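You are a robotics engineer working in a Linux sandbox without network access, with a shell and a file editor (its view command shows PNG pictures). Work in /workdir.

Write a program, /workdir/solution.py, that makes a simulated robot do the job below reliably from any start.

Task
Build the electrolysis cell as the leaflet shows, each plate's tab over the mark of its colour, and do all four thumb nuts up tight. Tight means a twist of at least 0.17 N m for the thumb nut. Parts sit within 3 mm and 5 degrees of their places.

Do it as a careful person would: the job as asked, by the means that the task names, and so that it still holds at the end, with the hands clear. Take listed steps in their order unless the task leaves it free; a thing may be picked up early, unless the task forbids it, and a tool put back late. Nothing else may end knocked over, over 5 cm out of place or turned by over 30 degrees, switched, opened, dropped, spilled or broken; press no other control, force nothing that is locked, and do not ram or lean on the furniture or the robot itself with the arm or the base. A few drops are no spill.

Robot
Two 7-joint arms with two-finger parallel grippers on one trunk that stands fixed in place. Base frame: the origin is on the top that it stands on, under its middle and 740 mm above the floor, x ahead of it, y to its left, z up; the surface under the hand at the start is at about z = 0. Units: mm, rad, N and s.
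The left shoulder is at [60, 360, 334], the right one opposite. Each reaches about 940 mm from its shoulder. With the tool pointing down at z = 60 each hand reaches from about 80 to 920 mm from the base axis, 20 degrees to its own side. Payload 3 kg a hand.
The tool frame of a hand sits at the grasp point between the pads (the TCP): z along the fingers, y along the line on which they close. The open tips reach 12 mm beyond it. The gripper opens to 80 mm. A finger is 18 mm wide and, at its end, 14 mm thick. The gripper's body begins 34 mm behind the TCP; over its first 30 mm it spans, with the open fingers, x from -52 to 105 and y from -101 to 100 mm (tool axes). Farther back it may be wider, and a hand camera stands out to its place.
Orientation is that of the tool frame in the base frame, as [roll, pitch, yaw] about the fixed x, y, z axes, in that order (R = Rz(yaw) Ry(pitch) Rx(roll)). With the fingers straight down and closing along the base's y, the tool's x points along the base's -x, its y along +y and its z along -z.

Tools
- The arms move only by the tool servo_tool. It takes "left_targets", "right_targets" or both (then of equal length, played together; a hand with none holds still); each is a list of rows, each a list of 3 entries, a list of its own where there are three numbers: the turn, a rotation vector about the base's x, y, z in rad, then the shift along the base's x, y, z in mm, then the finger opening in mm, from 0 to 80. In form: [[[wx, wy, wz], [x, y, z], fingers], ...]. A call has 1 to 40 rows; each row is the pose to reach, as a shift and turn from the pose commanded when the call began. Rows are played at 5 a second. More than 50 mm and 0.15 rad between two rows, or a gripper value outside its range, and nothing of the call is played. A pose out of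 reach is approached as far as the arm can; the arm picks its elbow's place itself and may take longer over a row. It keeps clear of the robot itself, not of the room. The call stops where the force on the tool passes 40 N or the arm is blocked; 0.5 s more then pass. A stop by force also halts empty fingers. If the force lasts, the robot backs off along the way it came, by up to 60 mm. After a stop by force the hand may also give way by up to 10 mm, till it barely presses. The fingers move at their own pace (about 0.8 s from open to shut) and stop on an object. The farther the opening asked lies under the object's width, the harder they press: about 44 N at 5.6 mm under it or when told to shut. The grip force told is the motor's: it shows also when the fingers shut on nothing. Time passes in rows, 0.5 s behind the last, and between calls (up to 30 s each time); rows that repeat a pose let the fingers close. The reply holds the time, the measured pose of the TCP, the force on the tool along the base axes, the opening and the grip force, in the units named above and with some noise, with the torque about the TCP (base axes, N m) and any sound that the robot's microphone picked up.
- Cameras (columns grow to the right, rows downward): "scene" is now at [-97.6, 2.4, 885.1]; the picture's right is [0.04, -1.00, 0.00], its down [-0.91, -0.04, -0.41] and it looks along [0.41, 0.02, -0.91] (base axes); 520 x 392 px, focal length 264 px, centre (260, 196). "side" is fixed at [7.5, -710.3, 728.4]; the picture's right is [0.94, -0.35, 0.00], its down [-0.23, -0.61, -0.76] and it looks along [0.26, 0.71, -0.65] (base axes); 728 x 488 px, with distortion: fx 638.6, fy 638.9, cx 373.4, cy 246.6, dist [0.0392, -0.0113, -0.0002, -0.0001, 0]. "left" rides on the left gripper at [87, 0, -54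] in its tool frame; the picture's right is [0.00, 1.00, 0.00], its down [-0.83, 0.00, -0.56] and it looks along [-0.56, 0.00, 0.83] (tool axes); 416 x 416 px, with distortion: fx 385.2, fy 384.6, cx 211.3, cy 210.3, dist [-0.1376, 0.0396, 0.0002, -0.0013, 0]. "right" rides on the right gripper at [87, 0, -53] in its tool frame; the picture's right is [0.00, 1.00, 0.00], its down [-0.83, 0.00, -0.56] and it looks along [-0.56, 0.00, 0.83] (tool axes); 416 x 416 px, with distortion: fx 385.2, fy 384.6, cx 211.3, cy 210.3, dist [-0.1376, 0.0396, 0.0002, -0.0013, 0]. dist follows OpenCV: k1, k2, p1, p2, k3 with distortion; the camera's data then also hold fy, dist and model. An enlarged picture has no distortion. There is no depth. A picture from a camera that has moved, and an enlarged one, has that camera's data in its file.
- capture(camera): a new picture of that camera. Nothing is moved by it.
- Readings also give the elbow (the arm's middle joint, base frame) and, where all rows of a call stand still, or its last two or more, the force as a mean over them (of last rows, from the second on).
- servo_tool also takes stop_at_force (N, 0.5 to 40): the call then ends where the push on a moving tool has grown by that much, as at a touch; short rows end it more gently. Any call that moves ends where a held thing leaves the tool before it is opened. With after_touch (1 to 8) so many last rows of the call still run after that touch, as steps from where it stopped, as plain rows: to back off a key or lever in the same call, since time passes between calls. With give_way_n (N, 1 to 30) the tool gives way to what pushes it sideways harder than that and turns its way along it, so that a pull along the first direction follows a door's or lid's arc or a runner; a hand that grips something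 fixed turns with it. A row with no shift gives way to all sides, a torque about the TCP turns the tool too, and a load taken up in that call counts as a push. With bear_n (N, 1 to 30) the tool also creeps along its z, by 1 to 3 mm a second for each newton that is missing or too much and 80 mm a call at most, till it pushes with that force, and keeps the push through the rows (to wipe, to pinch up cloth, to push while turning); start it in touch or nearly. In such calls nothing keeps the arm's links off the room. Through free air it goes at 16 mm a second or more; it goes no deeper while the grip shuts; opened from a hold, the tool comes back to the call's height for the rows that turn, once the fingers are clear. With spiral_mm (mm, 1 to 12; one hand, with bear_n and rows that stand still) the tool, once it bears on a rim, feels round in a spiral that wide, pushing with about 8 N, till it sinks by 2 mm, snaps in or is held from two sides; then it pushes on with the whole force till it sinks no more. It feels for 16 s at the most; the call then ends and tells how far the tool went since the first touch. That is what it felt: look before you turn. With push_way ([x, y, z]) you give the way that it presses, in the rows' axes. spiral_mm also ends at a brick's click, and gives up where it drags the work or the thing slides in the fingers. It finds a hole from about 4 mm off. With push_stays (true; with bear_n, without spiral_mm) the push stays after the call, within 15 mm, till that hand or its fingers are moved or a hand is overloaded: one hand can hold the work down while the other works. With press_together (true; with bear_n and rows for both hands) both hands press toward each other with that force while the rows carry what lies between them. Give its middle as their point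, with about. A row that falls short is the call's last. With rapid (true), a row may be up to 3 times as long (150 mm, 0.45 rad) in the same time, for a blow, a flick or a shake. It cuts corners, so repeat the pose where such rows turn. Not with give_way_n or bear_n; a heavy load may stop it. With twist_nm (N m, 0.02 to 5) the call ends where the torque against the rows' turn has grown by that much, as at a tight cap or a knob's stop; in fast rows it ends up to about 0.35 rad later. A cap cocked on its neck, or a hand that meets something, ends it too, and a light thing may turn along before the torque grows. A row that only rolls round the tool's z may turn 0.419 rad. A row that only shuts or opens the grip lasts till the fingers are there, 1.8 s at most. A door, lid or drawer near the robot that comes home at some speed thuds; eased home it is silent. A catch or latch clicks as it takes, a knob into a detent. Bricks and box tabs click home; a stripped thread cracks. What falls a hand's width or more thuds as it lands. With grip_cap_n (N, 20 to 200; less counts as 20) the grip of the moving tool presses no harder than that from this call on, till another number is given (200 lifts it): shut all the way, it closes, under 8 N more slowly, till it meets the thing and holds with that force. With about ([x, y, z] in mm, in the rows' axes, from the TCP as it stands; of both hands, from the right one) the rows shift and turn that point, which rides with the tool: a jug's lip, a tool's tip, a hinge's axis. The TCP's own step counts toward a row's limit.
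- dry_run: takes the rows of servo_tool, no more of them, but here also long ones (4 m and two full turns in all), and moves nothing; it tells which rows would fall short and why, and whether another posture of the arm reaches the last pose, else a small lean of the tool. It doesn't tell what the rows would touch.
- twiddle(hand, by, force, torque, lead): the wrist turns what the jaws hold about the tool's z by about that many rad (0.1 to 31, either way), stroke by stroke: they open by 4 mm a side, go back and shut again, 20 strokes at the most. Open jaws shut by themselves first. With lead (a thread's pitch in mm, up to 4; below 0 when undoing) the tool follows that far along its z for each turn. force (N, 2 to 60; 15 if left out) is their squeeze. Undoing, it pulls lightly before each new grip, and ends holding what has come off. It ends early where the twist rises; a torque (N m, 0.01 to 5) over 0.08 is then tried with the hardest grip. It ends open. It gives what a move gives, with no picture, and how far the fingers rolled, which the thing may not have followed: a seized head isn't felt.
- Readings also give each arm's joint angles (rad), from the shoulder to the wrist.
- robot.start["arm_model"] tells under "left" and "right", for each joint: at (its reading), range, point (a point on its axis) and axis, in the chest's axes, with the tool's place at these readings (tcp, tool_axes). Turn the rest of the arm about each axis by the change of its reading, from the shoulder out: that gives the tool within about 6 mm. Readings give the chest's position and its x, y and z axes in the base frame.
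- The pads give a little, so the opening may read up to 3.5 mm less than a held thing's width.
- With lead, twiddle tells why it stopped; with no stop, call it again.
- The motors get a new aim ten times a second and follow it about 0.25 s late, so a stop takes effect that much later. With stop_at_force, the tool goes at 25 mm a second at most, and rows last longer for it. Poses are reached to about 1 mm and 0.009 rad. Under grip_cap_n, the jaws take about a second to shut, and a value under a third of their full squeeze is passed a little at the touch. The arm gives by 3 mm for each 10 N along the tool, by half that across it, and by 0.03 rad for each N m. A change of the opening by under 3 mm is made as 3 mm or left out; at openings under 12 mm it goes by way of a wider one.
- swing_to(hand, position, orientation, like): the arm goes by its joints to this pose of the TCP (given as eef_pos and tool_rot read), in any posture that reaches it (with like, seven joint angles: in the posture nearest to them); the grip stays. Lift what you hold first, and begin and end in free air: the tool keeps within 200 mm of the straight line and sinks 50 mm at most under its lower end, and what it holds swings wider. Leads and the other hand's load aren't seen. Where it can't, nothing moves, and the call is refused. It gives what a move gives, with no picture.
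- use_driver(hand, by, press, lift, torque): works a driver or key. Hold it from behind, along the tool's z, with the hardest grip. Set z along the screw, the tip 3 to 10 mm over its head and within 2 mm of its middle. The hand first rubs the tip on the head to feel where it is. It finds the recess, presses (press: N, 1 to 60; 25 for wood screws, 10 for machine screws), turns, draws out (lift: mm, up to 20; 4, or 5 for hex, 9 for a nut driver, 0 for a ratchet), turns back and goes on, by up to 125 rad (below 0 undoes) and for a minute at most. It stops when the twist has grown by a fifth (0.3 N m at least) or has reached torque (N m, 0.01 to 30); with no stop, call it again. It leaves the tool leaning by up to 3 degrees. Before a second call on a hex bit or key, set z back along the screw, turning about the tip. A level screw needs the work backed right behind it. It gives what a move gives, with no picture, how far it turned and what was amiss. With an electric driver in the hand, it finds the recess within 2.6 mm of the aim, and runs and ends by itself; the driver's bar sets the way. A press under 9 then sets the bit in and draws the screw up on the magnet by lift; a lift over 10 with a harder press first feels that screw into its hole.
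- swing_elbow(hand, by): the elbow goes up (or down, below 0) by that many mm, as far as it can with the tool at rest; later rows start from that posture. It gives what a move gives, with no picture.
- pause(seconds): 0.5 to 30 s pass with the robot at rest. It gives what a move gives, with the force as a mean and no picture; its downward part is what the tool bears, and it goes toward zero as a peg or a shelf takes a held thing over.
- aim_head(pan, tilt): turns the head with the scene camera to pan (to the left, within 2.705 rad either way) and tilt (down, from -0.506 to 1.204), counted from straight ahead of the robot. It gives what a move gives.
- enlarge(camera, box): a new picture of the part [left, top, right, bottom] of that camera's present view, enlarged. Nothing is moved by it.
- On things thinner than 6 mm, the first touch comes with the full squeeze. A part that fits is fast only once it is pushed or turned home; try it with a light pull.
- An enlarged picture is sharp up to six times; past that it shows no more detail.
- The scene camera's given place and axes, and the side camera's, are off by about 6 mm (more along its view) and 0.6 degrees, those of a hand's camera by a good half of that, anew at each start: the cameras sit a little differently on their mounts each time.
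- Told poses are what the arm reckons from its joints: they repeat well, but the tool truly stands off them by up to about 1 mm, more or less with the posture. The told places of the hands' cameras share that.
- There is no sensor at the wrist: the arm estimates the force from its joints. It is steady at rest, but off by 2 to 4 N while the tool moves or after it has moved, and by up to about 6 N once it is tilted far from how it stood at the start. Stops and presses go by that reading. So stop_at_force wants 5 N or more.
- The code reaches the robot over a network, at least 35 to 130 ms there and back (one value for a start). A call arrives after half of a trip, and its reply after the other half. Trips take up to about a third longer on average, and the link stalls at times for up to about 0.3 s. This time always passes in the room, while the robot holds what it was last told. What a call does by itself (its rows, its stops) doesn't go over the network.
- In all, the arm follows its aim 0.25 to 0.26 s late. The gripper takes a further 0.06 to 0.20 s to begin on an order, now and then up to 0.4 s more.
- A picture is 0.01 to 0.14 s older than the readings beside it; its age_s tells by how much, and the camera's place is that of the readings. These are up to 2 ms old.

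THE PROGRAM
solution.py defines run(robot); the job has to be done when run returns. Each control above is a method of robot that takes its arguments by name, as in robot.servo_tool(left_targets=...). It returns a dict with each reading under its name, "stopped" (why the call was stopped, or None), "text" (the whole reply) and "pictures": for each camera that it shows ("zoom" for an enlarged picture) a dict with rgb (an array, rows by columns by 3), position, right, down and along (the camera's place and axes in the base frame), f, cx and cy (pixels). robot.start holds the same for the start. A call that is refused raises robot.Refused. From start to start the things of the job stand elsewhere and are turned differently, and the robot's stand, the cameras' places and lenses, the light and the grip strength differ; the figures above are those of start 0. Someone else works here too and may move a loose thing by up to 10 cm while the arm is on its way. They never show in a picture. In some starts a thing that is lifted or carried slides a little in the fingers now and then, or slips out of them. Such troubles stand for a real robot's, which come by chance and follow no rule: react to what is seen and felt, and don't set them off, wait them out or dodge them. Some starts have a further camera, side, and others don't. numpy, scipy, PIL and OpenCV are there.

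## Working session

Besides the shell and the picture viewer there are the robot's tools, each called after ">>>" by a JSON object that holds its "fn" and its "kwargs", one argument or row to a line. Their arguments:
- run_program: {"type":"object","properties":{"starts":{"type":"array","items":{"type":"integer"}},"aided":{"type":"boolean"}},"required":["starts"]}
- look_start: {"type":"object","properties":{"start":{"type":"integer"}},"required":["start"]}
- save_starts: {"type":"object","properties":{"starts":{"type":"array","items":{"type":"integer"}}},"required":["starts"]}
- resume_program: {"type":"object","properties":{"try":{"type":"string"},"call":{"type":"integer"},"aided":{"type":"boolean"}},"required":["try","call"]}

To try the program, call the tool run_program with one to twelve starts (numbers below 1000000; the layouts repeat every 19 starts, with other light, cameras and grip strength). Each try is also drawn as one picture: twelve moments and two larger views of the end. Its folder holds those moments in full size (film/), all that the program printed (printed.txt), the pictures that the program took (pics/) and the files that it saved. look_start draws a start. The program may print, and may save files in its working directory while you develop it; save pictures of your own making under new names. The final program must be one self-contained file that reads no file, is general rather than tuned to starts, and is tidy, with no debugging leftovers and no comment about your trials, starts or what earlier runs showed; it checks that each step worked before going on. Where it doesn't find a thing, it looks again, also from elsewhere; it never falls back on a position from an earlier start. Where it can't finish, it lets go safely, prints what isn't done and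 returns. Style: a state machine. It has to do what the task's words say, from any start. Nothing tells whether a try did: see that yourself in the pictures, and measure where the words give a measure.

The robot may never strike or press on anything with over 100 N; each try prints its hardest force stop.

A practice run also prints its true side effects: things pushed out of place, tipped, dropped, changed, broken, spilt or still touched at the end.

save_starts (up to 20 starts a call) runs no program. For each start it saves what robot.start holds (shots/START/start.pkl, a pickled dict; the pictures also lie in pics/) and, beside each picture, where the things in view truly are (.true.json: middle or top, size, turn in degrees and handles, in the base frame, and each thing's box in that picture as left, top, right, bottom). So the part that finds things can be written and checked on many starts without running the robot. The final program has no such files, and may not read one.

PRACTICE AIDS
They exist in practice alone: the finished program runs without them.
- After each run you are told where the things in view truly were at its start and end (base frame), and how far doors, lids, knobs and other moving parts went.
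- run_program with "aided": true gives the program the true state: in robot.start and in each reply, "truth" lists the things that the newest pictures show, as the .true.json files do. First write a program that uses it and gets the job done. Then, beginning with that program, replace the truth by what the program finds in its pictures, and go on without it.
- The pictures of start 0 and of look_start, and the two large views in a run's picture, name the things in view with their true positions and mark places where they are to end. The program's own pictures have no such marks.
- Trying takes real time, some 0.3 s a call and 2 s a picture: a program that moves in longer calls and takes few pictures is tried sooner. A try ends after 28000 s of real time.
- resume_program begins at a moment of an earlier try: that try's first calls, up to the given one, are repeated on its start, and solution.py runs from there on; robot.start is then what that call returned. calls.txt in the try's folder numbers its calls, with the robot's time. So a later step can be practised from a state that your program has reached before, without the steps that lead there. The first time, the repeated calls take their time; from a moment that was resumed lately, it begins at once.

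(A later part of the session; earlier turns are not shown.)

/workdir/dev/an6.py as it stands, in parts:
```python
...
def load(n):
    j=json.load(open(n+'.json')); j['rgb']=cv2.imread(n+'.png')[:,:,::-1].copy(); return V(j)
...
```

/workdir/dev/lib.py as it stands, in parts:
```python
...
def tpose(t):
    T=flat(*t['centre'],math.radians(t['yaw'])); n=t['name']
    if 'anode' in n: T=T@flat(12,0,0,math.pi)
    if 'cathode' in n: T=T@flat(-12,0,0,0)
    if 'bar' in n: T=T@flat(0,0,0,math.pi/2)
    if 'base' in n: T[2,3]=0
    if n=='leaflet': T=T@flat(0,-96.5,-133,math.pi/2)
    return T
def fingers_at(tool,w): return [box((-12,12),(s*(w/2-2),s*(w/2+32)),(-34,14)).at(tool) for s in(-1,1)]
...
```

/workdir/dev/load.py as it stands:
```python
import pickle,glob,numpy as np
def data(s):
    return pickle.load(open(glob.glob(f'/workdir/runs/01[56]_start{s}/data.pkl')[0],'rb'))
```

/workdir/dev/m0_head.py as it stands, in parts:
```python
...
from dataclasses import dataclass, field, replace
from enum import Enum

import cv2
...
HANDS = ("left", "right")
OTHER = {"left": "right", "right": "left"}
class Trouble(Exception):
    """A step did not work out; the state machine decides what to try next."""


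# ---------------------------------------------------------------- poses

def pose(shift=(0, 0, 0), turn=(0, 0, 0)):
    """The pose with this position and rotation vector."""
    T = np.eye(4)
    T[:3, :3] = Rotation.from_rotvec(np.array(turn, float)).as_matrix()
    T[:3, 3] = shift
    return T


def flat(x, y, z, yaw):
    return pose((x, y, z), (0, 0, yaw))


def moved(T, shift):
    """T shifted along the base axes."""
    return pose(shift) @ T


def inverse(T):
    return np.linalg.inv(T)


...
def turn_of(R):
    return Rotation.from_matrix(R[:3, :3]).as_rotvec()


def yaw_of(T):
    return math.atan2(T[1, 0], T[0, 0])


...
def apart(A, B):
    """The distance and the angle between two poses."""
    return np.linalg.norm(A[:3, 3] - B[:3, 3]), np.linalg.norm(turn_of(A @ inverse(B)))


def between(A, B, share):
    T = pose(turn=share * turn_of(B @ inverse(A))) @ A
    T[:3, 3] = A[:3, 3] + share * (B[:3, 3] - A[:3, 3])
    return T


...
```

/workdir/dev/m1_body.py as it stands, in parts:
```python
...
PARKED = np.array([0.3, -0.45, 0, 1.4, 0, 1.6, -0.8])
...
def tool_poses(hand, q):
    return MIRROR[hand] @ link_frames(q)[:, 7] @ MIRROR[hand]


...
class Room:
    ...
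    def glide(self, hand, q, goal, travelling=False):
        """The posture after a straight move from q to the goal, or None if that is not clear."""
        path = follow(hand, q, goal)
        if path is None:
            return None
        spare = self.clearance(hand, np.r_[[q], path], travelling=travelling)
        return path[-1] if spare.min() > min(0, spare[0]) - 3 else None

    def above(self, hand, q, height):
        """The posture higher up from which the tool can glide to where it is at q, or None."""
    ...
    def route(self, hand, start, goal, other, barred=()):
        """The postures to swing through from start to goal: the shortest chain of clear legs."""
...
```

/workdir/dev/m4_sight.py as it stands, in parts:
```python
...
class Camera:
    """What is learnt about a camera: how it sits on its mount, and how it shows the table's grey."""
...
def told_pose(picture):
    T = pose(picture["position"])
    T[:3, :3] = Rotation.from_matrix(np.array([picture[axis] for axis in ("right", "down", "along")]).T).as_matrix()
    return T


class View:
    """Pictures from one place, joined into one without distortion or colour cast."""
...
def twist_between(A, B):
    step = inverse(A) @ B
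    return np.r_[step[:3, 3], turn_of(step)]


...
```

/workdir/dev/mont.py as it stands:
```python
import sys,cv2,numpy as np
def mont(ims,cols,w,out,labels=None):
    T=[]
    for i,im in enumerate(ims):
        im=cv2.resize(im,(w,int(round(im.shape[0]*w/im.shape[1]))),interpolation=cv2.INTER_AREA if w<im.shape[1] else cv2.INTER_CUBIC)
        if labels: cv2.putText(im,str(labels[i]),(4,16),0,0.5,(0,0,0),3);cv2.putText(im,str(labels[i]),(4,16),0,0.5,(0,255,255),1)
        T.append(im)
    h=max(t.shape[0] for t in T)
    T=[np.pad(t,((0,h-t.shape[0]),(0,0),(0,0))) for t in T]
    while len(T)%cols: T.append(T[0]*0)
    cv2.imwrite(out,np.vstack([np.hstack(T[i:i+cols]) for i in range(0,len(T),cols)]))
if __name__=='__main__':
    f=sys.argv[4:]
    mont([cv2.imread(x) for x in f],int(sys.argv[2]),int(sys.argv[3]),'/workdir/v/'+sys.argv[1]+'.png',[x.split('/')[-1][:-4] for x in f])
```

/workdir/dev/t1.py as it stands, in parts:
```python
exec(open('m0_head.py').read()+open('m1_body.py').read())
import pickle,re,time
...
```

```bash
cd /workdir/dev; cat e8.py; cat ../runs/013_start0/printed.txt ../runs/014_start0/printed.txt | cut -c1-420 | head -60; tail -c 2500 ../runs/012_start0/printed.txt; ls ../runs/014_start0 ../runs/016_start5
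```

```text
def run(robot):
    room = Room(); A = Arms(robot, room); h='right'; A.opening[h]=34
    def tr():
        r=A.call('capture',camera=h); return [(t['name'][:6],t['centre'],t['yaw'],t['tilt']) for t in r['truth'] if t['centre'][2]>30 and t['name'] in('thumb nut','cell base')]
    def steps(n,d):
        y0=yaw_of(A.tool(h)); out=[]
        for k in range(n):
            r=A.play(h,[[[0,0,-d],[0,0,0],A.opening[h]]]+[[[0,0,-d],[0,0,0],A.opening[h]]]*2)
            out.append((round(y0-yaw_of(A.tool(h)),3),r['right_moment'][2]))
            if 'heard' in r['text']: print(extra(r))
        print(out)
    try:
        steps(8,.04); steps(8,-.04)
        A.fingers(h,0,grip_cap_n=200); say(A,h,'grip'); print(tr())
        for k in range(5): steps(6,.05); print(tr())
        A.fingers(h,34)
        for tq in (.3,.45,.7):
            r=A.call('twiddle',hand=h,by=3,lead=1,force=15,torque=tq); say(A,h,'tw%s'%tq); print(tr())
    finally:
        _save()
1 t 288.3 lo right [277.9  -4.2  95.8] err [-1.1 -0.  -2.7] [-2. -2.  4.] F [-1.0, 0.6, 0.3] M [-0.09, -0.01, 0.21] w 22.9 29.5  []
2 t 289.8 touch right [279.   -3.8  91.9] err [-0.   0.4 -2.6] [-2. -2.  6.] F [-1.3, -0.9, 0.2] M [0.01, -0.13, 0.1] w 22.9 29.8 stopped in row 5 (right hand): the force on the tool changed by as much as was asked; the  []
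4 t 292.2 bear right [279.   -3.8  91.8] err [-0.   0.4 -2.7] [-2. -2.  4.] F [-2.8, -3.4, 8.5] M [0.0, -0.11, 0.08] w 22.9 29.2  []
6 t 319.6 tw right [279.8  -4.1  90.6] err [ 0.8  0.1 -3.9] [  2.   4. -18.] F [0.4, -0.6, 0.5] M [0.01, 0.24, 0.1] w 36.1 0.0  ['fingers rolled: 6.301', 'strokes: 3']
None .0]
right_eef_pos: [279.8, -4.1, 90.6]
right_tool_rot: [3.14, -0.004, 3.124]
right_wrist_force: [0.4, -0.6, 0.5]
right_mean force: [0.32, -0.56, 0.51]
right_moment: [0.01, 0.24, 0.1]
right_gripper_width: 36.1
right_gripper_force: 0.0
right_joint angles: [0.803, 0.15, 0.197, 2.665, -0.077, 0.33, 1.089]
right_elbow: [137.1, -256.9, 634.2]
chest position: [-0.0, 0.1, 333.9]
chest axes: [[1.0, 0.0, 0.0], [0.0, 1.0, 0.0], [0.0, 0.0, 1.0]]
head pan, tilt: [0.04, 1.143]
fingers rolled: 6.301
strokes: 3 [ 0.803  0.15   0.197  2.665 -0.077  0.33   1.089]
8 t 348.3 tw right [279.4  -4.4  89.3] err [ 0.4 -0.2 -5.2] [  4.   3. -44.] F [0.9, 0.1, 0.5] M [-0.03, 0.11, 0.0] w 36.8 0.0  ['fingers rolled: 6.301', 'strokes: 3']
None ['fingers rolled: 6.301', 'strokes: 3'] [ 0.764  0.155  0.232  2.665 -0.098  0.326  1.129]
10 t 409.6 tw right [279.3  -5.   88.4] err [ 0.3 -0.8 -6.1] [  17.    6. -744.] F [0.0, -0.5, 0.5] M [0.03, -0.08, -0.01] w 34.6 0.1  ['fingers rolled: 16.406', 'strokes: 6']
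None ['fingers rolled: 16.406', 'strokes: 6'] [ 0.826  0.155  0.175  2.677 -0.061  0.297  1.799]
12 t 469.7 tw right [279.7  -5.1  86.5] err [ 0.7 -0.9 -8. ] [  10.   -4. -751.] F [0.5, 1.2, -0.7] M [0.02, 0.1, -0.07] w 34.6 0.0  ['fingers rolled: 15.708', 'strokes: 6']
None ['fingers rolled: 15.708', 'strokes: 6'] [ 0.846  0.161  0.152  2.672 -0.091  0.302  1.834]
14 t 541.1 tw right [279.3  -5.3  84.6] err [ 0.3 -1.1 -9.9] [   6.  -20. -257.] F [0.6, 0.9, -1.1] M [-0.08, 0.17, 0.1] w 33.9 0.1 the twist at the wrist rose to the torque asked for ['fingers rolled: 15.167', 'strokes: 7']
the twist at the wrist rose to the torque asked for ['fingers rolled: 15.167', 'strokes: 7', 'stopped: the twist at the wrist rose to the torque asked for'] [ 0.787  0.168  0.202  2.672 -0.173  0.295  1.408]
16 t 563.8 tw right [279.   -5.5  84.2] err [ -0.   -1.3 -10.3] [ -22.  -17. 2151.] F [-0.5, 0.5, -0.5] M [0.0, 0.04, 0.05] w 34.6 0.0 the twist at the wrist rose to the torque asked for ['fingers rolled: 0.646', 'strokes: 2']
the twist at the wrist rose to the torque asked for ['fingers rolled: 0.646', 'strokes: 2', 'stopped: the twist at the wrist rose to the torque asked for'] [ 0.358  0.206  0.583  2.66  -0.424  0.318 -0.819]
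[(0.039, 0.1), (0.077, 0.14), (0.119, 0.07), (0.159, 0.07), (0.199, -0.03), (0.24, -0.27), (0.281, -0.17), (0.32, 0.1)]
[(-0.035, -0.07), (-0.075, 0.08), (-0.116, 0.05), (-0.157, -0.12), (-0.196, -0.07), (-0.236, 0.09), (-0.278, 0.04), (-0.316, 0.16)]
17 t 585.0 grip right [279.4  -6.2  84.5]  F [1.8, 0.6, 0.2] M [0.0, -0.11, 0.17] w 21.4 43.4  []
[('cell b', [238.0, 19.0, 40.0], 26.0, 0), ('thumb ', [279.0, -6.0, 76.0], 126.0, 0)]
[(0.031, 0.79), (0.082, 0.53), (0.134, 0.34), (0.185, 0.4), (0.236, 0.4), (0.286, 0.19)]
[('cell b', [238.0, 19.0, 40.0], 26.0, 0), ('thumb ', [279.0, -6.0, 76.0], 126.0, 0)]
[(0.056, 0.17), (0.103, 0.24), (0.156, 0.24), (0.212, 0.13), (0.262, 0.05), (0.311, 0.03)]
[('cell b', [238.0, 19.0, 40.0], 26.0, 0), ('thumb ', [279.0, -6.0, 76.0], 126.0, 0)]
[(0.054, -0.14), (0.099, -0.09), (0.143, 0.42), (0.187, 0.6), (0.231, 0.57), (0.288, 0.55)]
[('cell b', [238.0, 19.0, 40.0], 26.0, 0), ('thumb ', [279.0, -6.0, 76.0], 126.0, 0)]
[(0.052, 0.55), (0.1, 0.42), (0.152, 0.3), (0.202, 0.26), (0.255, 0.32), (0.307, 0.17)]
[('cell b', [238.0, 19.0, 40.0], 26.0, 0), ('thumb ', [279.0, -6.0, 76.0], 126.0, 0)]
[(0.051, 0.16), (0.1, 0.16), (0.156, 0.15), (0.204, -0.06), (0.258, -0.06), (0.302, 0.07)]
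[('cell b', [238.0, 19.0, 40.0], 26.0, 0), ('thumb ', [279.0, -6.0, 76.0], 126.0, 0)]
55 t 649.7 tw0.3 right [279.1  -6.   84.9]  F [0.3, 0.7, -0.1] M [-0.2, -0.04, -0.11] w 34.6 0.0 the twist at the wrist rose to the torque asked for ['fingers rolled: 2.234', 'strokes: 3']
[('cell b', [238.0, 19.0, 40.0], 26.0, 0), ('thumb ', [279.0, -6.0, 76.0], 126.0, 0)]
57 t 669.1 tw0.45 right [279.5  -5.7  84.6]  F [0.4, 0.0, 0.6] M [-0.04, -0.06, 0.1] w 34.4 0.1  ['fingers rolled: 3.002', 'strokes: 3']
[('cell b', [238.0, 18.0, 40.0], 26.0, 0), ('thumb ', [279.0, -6.0, 76.0], 126.0, 0)]
59 t 686.0 tw0.7 right [278.9  -5.5  84.7]  F [0.0, 0.5, 0.1] M [-0.12, 0.05, -0.08] w 36.0 0.0  ['fingers rolled: 3.002', 'strokes: 2']
[('cell b', [238.0, 18.0, 40.0], 26.0, 0), ('thumb ', [279.0, -6.0, 76.0], 126.0, 0)]
part 0.0004224246608953671 [ 0.21  0.28  0.    2.87  0.   -0.01 -2.95] [ 1.06  0.24  0.03  2.59 -0.02  0.31 -0.92]
9 t 235.0 at right [ 388.1 -291.5   23.5] err [ 0.1 -0.5  0.5] [ 2. -2.  6.] F [-0.3, 2.1, 1.0] M [-0.13, 0.2, 0.11] w 38.9 0.0  []
10 t 236.6 shut right [ 388.  -291.5   23.4] err [ 0.  -0.5  0.4] [ 2. -3.  4.] F [-0.3, 2.1, 1.1] M [-0.13, 0.19, 0.1] w 15.1 27.8  []
13 t 238.8 lifted right [ 387.4 -290.5  132.4]  F [0.4, -0.1, 0.1] M [0.07, 0.0, -0.2] w 15.1 28.4  []
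18 t 245.2 lo right [262.   32.1  94.6] err [0.8 0.4 0.6] [-2.  1. -0.] F [1.9, 0.7, -0.1] M [-0.12, 0.08, 0.11] w 15.1 28.6  []
20 t 246.7 placed right [262.1  31.2  89.1] err [ 0.9 -0.5 15.1] [-2.  1. -0.] F [0.9, 0.9, -0.6] M [-0.17, 0.11, 0.07] w 15.1 28.3 stopped in row 3 (right hand): the force on the tool changed by as much as was asked; the  []
22 t 247.8 open right [262.1  31.1  89.1] err [ 0.9 -0.6 15.1] [-2.  1. -0.] F [1.0, 0.7, -0.9] M [-0.15, 0.12, 0.07] w 30.1 0.0  []
part 0.002077598943969144 [0.22 0.35 0.08 2.6  0.02 0.36 0.19] [ 1.17  0.18  0.01  2.7  -0.01  0.26 -0.84]
31 t 257.0 at right [ 430.1 -235.6   22.5] err [ 0.  -0.2 -0.3] [ 2. -6.  2.] F [0.2, 1.6, 1.5] M [-0.21, 0.11, 0.19] w 40.2 0.0  []
32 t 258.8 shut right [ 430.1 -235.7   22.4] err [ 0.  -0.3 -0.4] [ 2. -4.  1.] F [0.2, 1.5, 1.6] M [-0.21, 0.11, 0.2] w 15.1 27.5  []
35 t 261.1 lifted right [ 429.7 -235.   133.1]  F [-0.2, 0.7, 0.3] M [-0.03, 0.21, -0.12] w 15.1 26.7  []
40 t 266.2 lo right [211.9  14.1  94.6] err [-0.1  0.2 -0.4] [ 2.  0. -2.] F [0.4, -0.5, 0.1] M [-0.13, -0.15, 0.03] w 15.1 27.6  []
42 t 268.5 placed right [211.8  14.4  73.8] err [-0.2  0.5  0.8] [ 2.  0. -2.] F [-0.7, 0.0, -0.3] M [-0.21, -0.03, 0.03] w 15.1 27.1 stopped in row 6 (right hand): the force on the tool changed by as much as was asked; the  []
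44 t 269.6 open right [211.7  14.3  73.8] err [-0.3  0.4  0.8] [ 2. -1. -2.] F [-0.4, 0.1, -0.5] M [-0.2, 0.05, 0.06] w 30.1 0.0  []
CHECKPOINT 46
54 t 281.1 shut right [ 288.7 -126.2   14.4] err [-0.3 -0.2 -0.1] [-4. -2. -1.] F [-0.6, 0.9, 1.4] M [-0.21, -0.22, -0.02] w 22.9 26.6  []
61 t 286.9 lo right [278.2  -3.7  99.1] err [-0.8  0.5 -1.4] [-2.  5.  6.] F [0.1, 0.7, -0.1] M [0.04, -0.03, 0.29] w 22.9 25.7  []
CHECKPOINT 62
../runs/014_start0:
calls.txt
film
film.png
log.pkl
pics
printed.txt
solution.py

../runs/016_start5:
calls.txt
data.pkl
film
film.png
pics
printed.txt
solution.py
```

```bash
cd /workdir/dev
python3 - <<'E'
s=open('m0_head.py').read()
s=s.replace('from enum import Enum\n','from enum import Enum, auto\n')
s=s.replace('''    """A step did not work out; the state machine decides what to try next."""
''','''    """A step did not work out; the state machine decides what to try next."""


class Refusal(Trouble):
    """The robot refused a call and did not move."""
''')
open('m0_head.py','w').write(s)
E
cat > m2_arms.py <<'E'


class Arms:
    """The robot's controls, in terms of poses."""

    def __init__(self, robot, room):
        self.robot, self.room, self.reading = robot, room, robot.start
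        self.opening = {hand: 80.0 for hand in HANDS}
        self.aim = {hand: self.tool(hand) for hand in HANDS}

    def call(self, control, **arguments):
        try:
            reply = getattr(self.robot, control)(**arguments)
        except self.robot.Refused as refusal:
            raise Refusal(f"{control} was refused: {refusal}") from refusal
        if "left_eef_pos" in reply:
            self.reading = reply
        return reply

    def tool(self, hand):
        T = pose(self.reading[f"{hand}_eef_pos"])
        T[:3, :3] = Rotation.from_euler("xyz", self.reading[f"{hand}_tool_rot"]).as_matrix()
        return T

    def joints(self, hand):
        return np.array(self.reading[f"{hand}_joint angles"], float)

    def width(self, hand):
        return self.reading[f"{hand}_gripper_width"]

    def drive(self, hand, control, goal, arguments):
        """Calls a control that moves the hand, and keeps track of the pose that the arm is told to hold."""
        reply = self.call(control, **arguments)
        tool, stopped = self.tool(hand), reply["stopped"]
        arrived = goal is not None and stopped is None and apart(tool, goal)[0] < 2.5
        self.aim[hand] = between(goal, tool, 0.3) if arrived else tool
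        if "left the tool" in (stopped or ""):
            raise Trouble("the part slipped out of the fingers")
        return stopped

    def play(self, hand, rows, goal=None, **options):
        """Plays rows that lead to the goal; tells why they were stopped, or None."""
        return self.drive(hand, "servo_tool", goal, {f"{hand}_targets": rows, **options})

    def rows(self, hand, goal, step=45.0):
        """The rows of a straight move from the present pose."""
        tool = self.aim[hand]
        shift, turn = goal[:3, 3] - tool[:3, 3], turn_of(goal @ inverse(tool))
        count = min(38, max(1, math.ceil(np.linalg.norm(shift) / step), math.ceil(np.linalg.norm(turn) / 0.14)))
        return [[(turn * n / count).tolist(), (shift * n / count).tolist(), self.opening[hand]]
                for n in range(1, count + 1)]

    def still(self, hand, count):
        return [[[0, 0, 0], [0, 0, 0], self.opening[hand]]] * count

    def slide(self, hand, goal, step=45.0, **options):
        """Moves straight toward the goal; tells what stopped the move, or None."""
        return self.play(hand, self.rows(hand, goal, step), goal, **options)

    def move(self, hand, goal, step=45.0, **options):
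        """Moves straight to the goal through what should be free air."""
        stopped = self.slide(hand, goal, step, **options)
        if stopped or apart(self.tool(hand), goal)[0] > 6:
            raise Trouble(f"the {hand} hand did not get where it should: {stopped or 'it fell short'}")

    def settle(self, hand, goal, tolerance):
        """Corrects the tool's pose until it is that near the goal, as far as the arm allows."""
        for _ in range(4):
            distance, angle = apart(self.tool(hand), goal)
            if distance < tolerance and angle < tolerance / 50:
                break
            self.move(hand, goal)

    def fingers(self, hand, opening, **options):
        self.opening[hand] = float(np.clip(opening, 0, 80))
        self.play(hand, self.still(hand, 1), self.aim[hand], **options)

    def swing(self, hand, q):
        T = tool_poses(hand, q)[0]
        stopped = self.drive(hand, "swing_to", None, dict(
            hand=hand, position=T[:3, 3].tolist(), orientation=euler_of(T), like=q.tolist()))
        if stopped:
            raise Trouble(f"the {hand} arm was stopped on its way: {stopped}")

    def travel(self, hand, q):
        """Brings the arm to a posture through free air."""
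        goal, barred = tool_poses(hand, q)[0], []
        distance, angle = apart(self.tool(hand), goal)
        end = self.room.glide(hand, self.joints(hand), goal, travelling=True) if distance < 200 and angle < 0.8 else None
        if end is not None and abs(end - q).max() < 0.25:
            return self.move(hand, goal)
        while len(barred) < 5:
            for stop in self.room.route(hand, self.joints(hand), q, self.joints(OTHER[hand]), barred):
                try:
                    self.swing(hand, stop)
                except Refusal:
                    barred.append((self.joints(hand), stop))
                    break
            else:
                return
        raise Trouble(f"the {hand} arm finds no way")

    def rise(self, hand, height=130.0):
        """Lifts the tool out of whatever it is among, toward that height."""
        missing = height - self.tool(hand)[2, 3]
        if missing > 40:
            self.slide(hand, moved(self.tool(hand), (0, 0, 35)), step=12)
            missing -= 35
        q = self.room.above(hand, self.joints(hand), missing) if missing > 10 else None
        if q is not None:
            self.slide(hand, tool_poses(hand, q)[0], step=30)

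    def park(self, hands=HANDS):
        for hand in hands:
            if apart(self.tool(hand), tool_poses(hand, PARKED)[0])[0] > 15:
                self.rise(hand)
                self.travel(hand, PARKED)

    def engage(self, hand, q):
        """Brings one arm to a posture, with the other one out of its way."""
        self.park([OTHER[hand]])
        self.travel(hand, q)

    def retreat(self, reach, distance):
        """Draws the tool back the way it came and up to the posture above."""
        self.move(reach.hand, moved(self.aim[reach.hand], -distance * reach.way), step=12)
        self.slide(reach.hand, tool_poses(reach.hand, reach.high)[0], step=30)
E
python3 - <<'E'
s=open('/workdir/dev/m0_head.py').read()
s=s.replace('''def yaw_of(T):''','''def euler_of(T):
    """Roll, pitch and yaw."""
    return [math.atan2(T[2, 1], T[2, 2]), math.atan2(-T[2, 0], math.hypot(T[0, 0], T[1, 0])), yaw_of(T)]


def yaw_of(T):''')
open('/workdir/dev/m0_head.py','w').write(s)
E
python3 - <<'E'
import pickle,numpy as np
S=pickle.load(open('/workdir/shots/0/start.pkl','rb'))
p=S['pictures']['left']; print({k:v for k,v in p.items() if k!='rgb'}); print([k for k in S])
L=pickle.load(open('/workdir/runs/014_start0/log.pkl','rb'))
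for c,a,r in L:
    if c=='capture': print([k for k in r]); print(r['truth'][:3]); break
print(L[-2][2]['text'][:1500])
E
```

```text
{'position': array([529.1, 117.1, 392.8]), 'right': array([3.e-04, 1.e+00, 6.e-04]), 'down': array([ 8.272e-01, -6.000e-04,  5.619e-01]), 'along': array([ 5.619e-01,  4.000e-04, -8.272e-01]), 'f': 385.2, 'cx': 211.3, 'cy': 210.3, 'fy': 384.6, 'dist': array([-0.1376,  0.0396,  0.0002, -0.0013,  0.    ]), 'model': 'radial', 'age_s': 0.033}
['stopped', 'text', 'clock', 'left_eef_pos', 'left_tool_rot', 'left_wrist_force', 'left_moment', 'left_gripper_width', 'left_gripper_force', 'left_joint angles', 'left_elbow', 'right_eef_pos', 'right_tool_rot', 'right_wrist_force', 'right_moment', 'right_gripper_width', 'right_gripper_force', 'right_joint angles', 'right_elbow', 'chest position', 'chest axes', 'head pan, tilt', 'pictures', 'arm_model']
['stopped', 'text', 'taken', 'truth', 'pictures']
[{'name': 'cell base', 'centre': [238.0, 19.0, 40.0], 'size': [160.0, 120.0, 80.0], 'yaw': 26.0, 'tilt': 0, 'foot_top_z': [0.0, 80.0]}, {'name': 'cell gasket', 'centre': [238.0, 19.0, 31.0], 'size': [92.0, 56.0, 3.0], 'yaw': 26.0, 'tilt': 0, 'foot_top_z': [30.0, 33.0]}, {'name': 'anode plate', 'centre': [228.0, 14.0, 34.0], 'size': [116.0, 56.0, 3.0], 'yaw': 26.0, 'tilt': 0, 'foot_top_z': [33.0, 36.0]}]
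clock: 686.0
left_eef_pos: [431.9, 244.9, 822.0]
left_tool_rot: [2.697, 0.402, 1.951]
left_wrist_force: [-1.7, 1.8, -1.4]
left_mean force: [-1.67, 1.8, -1.36]
left_moment: [-0.22, -0.33, -0.1]
left_gripper_width: 65.7
left_gripper_force: 0.1
left_joint angles: [0.302, -0.45, -0.002, 1.4, 0.002, 1.602, -0.798]
left_elbow: [0.1, 379.0, 654.0]
right_eef_pos: [278.9, -5.5, 84.7]
right_tool_rot: [-3.122, -0.002, 2.7]
right_wrist_force: [0.0, 0.5, 0.1]
right_mean force: [0.05, 0.44, 0.07]
right_moment: [-0.12, 0.05, -0.08]
right_gripper_width: 36.0
right_gripper_force: 0.0
right_joint angles: [0.778, 0.171, 0.216, 2.655, -0.115, 0.342, 1.541]
right_elbow: [142.0, -254.1, 632.0]
chest position: [-0.0, 0.1, 333.9]
chest axes: [[1.0, 0.0, 0.0], [0.0, 1.0, 0.0], [0.0, 0.0, 1.0]]
head pan, tilt: [0.04, 1.143]
fingers rolled: 3.002
strokes: 2
```

```bash
cd /workdir/dev; cat > t12.py <<'E'
from lib import *
for s in (2,5,9):
    D=data(s); S=pickle.load(open(f'/workdir/shots/{s}/start.pkl','rb'))
    for h in HANDS:
        T=pose(S[h+'_eef_pos']); T[:3,:3]=Rotation.from_euler('xyz',S[h+'_tool_rot']).as_matrix()
        seat=inverse(T)@told_pose(S['pictures'][h])
        E=np.array([twist_between(d['tool']@seat,told_pose(d['pic']))*(1,1,1,1e3,1e3,1e3) for d in D if d.get('hand')==h])
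        print(s,h,len(E),E.mean(0),E.std(0),abs(E).max(0), seat[:3,3])
E
python3 t12.py
```

```text
2 left 19 [0.46 0.27 0.13 0.35 0.32 0.11] [0.26 0.23 0.2  0.59 0.81 0.72] [1.04 0.56 0.66 1.59 1.97 1.38] [ 86.8   -0.48 -54.2 ]
2 right 31 [-1.31 -0.48 -0.43  0.47 -0.98  0.63] [0.45 0.54 0.4  0.83 0.94 0.71] [1.89 1.7  1.38 2.45 3.51 2.43] [ 85.7    0.83 -52.6 ]
5 left 26 [-0.19 -0.55 -0.14 -0.05  2.59  2.28] [0.3  0.26 0.22 1.46 1.39 0.9 ] [0.76 1.01 0.56 3.54 4.99 3.65] [ 86.2    0.18 -54.3 ]
5 right 16 [-0.4   0.87  0.39  1.5   3.25  0.78] [0.39 0.4  0.3  0.86 0.92 1.06] [1.28 1.43 0.88 2.87 4.86 2.94] [ 87.     0.78 -52.53]
9 left 21 [-0.46  0.12 -0.01 -0.74 -0.69 -1.57] [0.28 0.24 0.14 1.3  1.   0.79] [0.9  0.67 0.31 3.72 2.14 2.85] [ 86.8    0.42 -54.1 ]
9 right 22 [ 1.16 -0.2   0.01 -1.34  1.55  0.14] [0.44 0.41 0.3  1.08 0.6  0.65] [1.78 0.93 0.72 3.15 2.63 1.67] [ 87.1   -0.93 -52.8 ]
```

```bash
cd /workdir/dev; cat t8.py t11.py | head -50; cat > t13.py <<'E'
from lib import *
res={0:[],1:[]}; res2={0:[],1:[]}
for s in range(1,17):
    D=data(s); S=pickle.load(open(f'/workdir/shots/{s}/start.pkl','rb')); cell=tpose([t for t in D[0]['truth'] if t['name']=='cell base'][0])
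    for h in HANDS:
        T=pose(S[h+'_eef_pos']); T[:3,:3]=Rotation.from_euler('xyz',S[h+'_tool_rot']).as_matrix()
        seat=inverse(T)@told_pose(S['pictures'][h])
        E=[d for d in D if d['tag']=='calib' and d['hand']==h]
        if len(E)<3: continue
        for mode in (0,1):
            cam=Camera(); V=[View(cam,[d['pic']],fingers_at(d['tool'],d['width']),told=d['tool']@seat if mode else None) for d in E]
            T,a=fit(CELL,cell@flat(3,-2,0,.02),V,LEVEL,8,(),True); T[2,3]=0
            T,a=fit(CELL,T,V,LEVEL,3,(),True)
            single=[twist_between(T,fit(CELL,T,[v],LEVEL,2)[0])[:2] for v in V]
            res[mode].append([a,*twist_between(cell,T)[:2],np.sqrt(np.mean(np.square(single))),*twist_between(np.eye(4),cam.mount)*(1,1,1,1e3,1e3,1e3)])
for m in (0,1): A=np.array(res[m]); print(m,A.mean(0).round(3).tolist(),'\n',A.std(0).round(3).tolist())
E
python3 t13.py
```

```text
from lib import *
R=pickle.load(open('t3.pkl','rb'))
for mode in (0,1):
  A=[];S=[];P=[];L=[]
  for s in range(1,17):
    D=data(s); cell=tpose([t for t in D[0]['truth'] if t['name']=='cell base'][0])
    for h in HANDS:
        cam=Camera(); K=[None]
        def mk(d):
            v=View(cam,[d['pic']],fingers_at(d['tool'],d['width']))
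            if K[0] is None: K[0]=inverse(d['tool'])@v.told
            if mode: v.told=d['tool']@K[0]
            return v
        V=[mk(d) for d in D if d['tag']=='calib' and d['hand']==h]
        T,a=fit(CELL,cell,V,LEVEL,8,[],True); T[2,3]=0; T,a=fit(CELL,T,V,LEVEL,3,[],True); A.append(a)
        S+=[twist_between(T,fit(CELL,T,[v],STANDING,2)[0])[[0,1,2,5]]*(1,1,1,57) for v in V]
        for d in D:
            if d.get('hand')==h and d['tag'].startswith('over') and d['width']>10 and 'block' not in d['tag']: L.append(twist_between(T,fit(CELL,T,[mk(d)],STANDING,2,[box((-70,70),(-28,28),(-2,12)).at(d['tool'])])[0])[[0,1,2,5]]*(1,1,1,57))
        for r in R:
            if r['s']==s and r['n']==2 and r['a']>.6 and D[r['i']]['hand']==h and not r['tt']:
                d=D[r['i']+1]; sh=NAMES[d['part']['name']]; P.append(fit(sh,r['T'],[mk(d)],FREE,2)[0][:3,3]-r['G'][:3,3])
  mad=lambda X:1.48*np.median(abs(X-np.median(X,0)),0)
  print(mode,np.mean(A).round(3),'views',np.std(S,0),'over',np.median(L,0),mad(np.array(L)),'parts',np.median(P,0),mad(np.array(P)))
from t9 import *
ims=[]
for s,xy in ((2,(454,223)),(9,(455,295)),(11,(453,223))):
    room,things,fixed=layout(s); D=data(s)
    print([(t['name'],t['centre'],t['foot_top_z'],t['tilt']) for t in D[0]['truth'] if 'gask' in t['name']])
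    for x in D:
        if 'part' in x and x['tag'].startswith(('high','far')) and np.linalg.norm(np.array(x['part']['centre'][:2])-xy)<10:
            c=Camera(); c.mount,c.grey=M[s,x['hand']]; v=View(c,[x['pic']],fingers_at(x['tool'],80))
            im=draw(v,[(a,b) for a,b in things if np.linalg.norm(b[:2,3]-xy)<10],k=2)
            for b in fixed:
                for u in v.project(b.wires()): cv2.circle(im,tuple(int(t) for t in np.clip(u*2,-9999,9999)),1,(255,255,0),-1)
            ims.append(cv2.resize(im,(700,700)))
cv2.imwrite('/workdir/v/a.png',np.hstack(ims))
0 [0.812, 0.262, 0.083, 0.082, 0.418, -0.765, -0.28, 1.922, -1.293, 2.066] 
 [0.032, 0.416, 0.604, 0.045, 2.108, 2.116, 3.95, 4.929, 4.119, 3.829]
1 [0.813, 0.078, 0.093, 0.079, 0.112, -0.735, -0.264, 2.471, 0.133, -0.121] 
 [0.03, 0.473, 0.475, 0.048, 2.157, 2.102, 3.926, 4.947, 3.572, 4.676]
```

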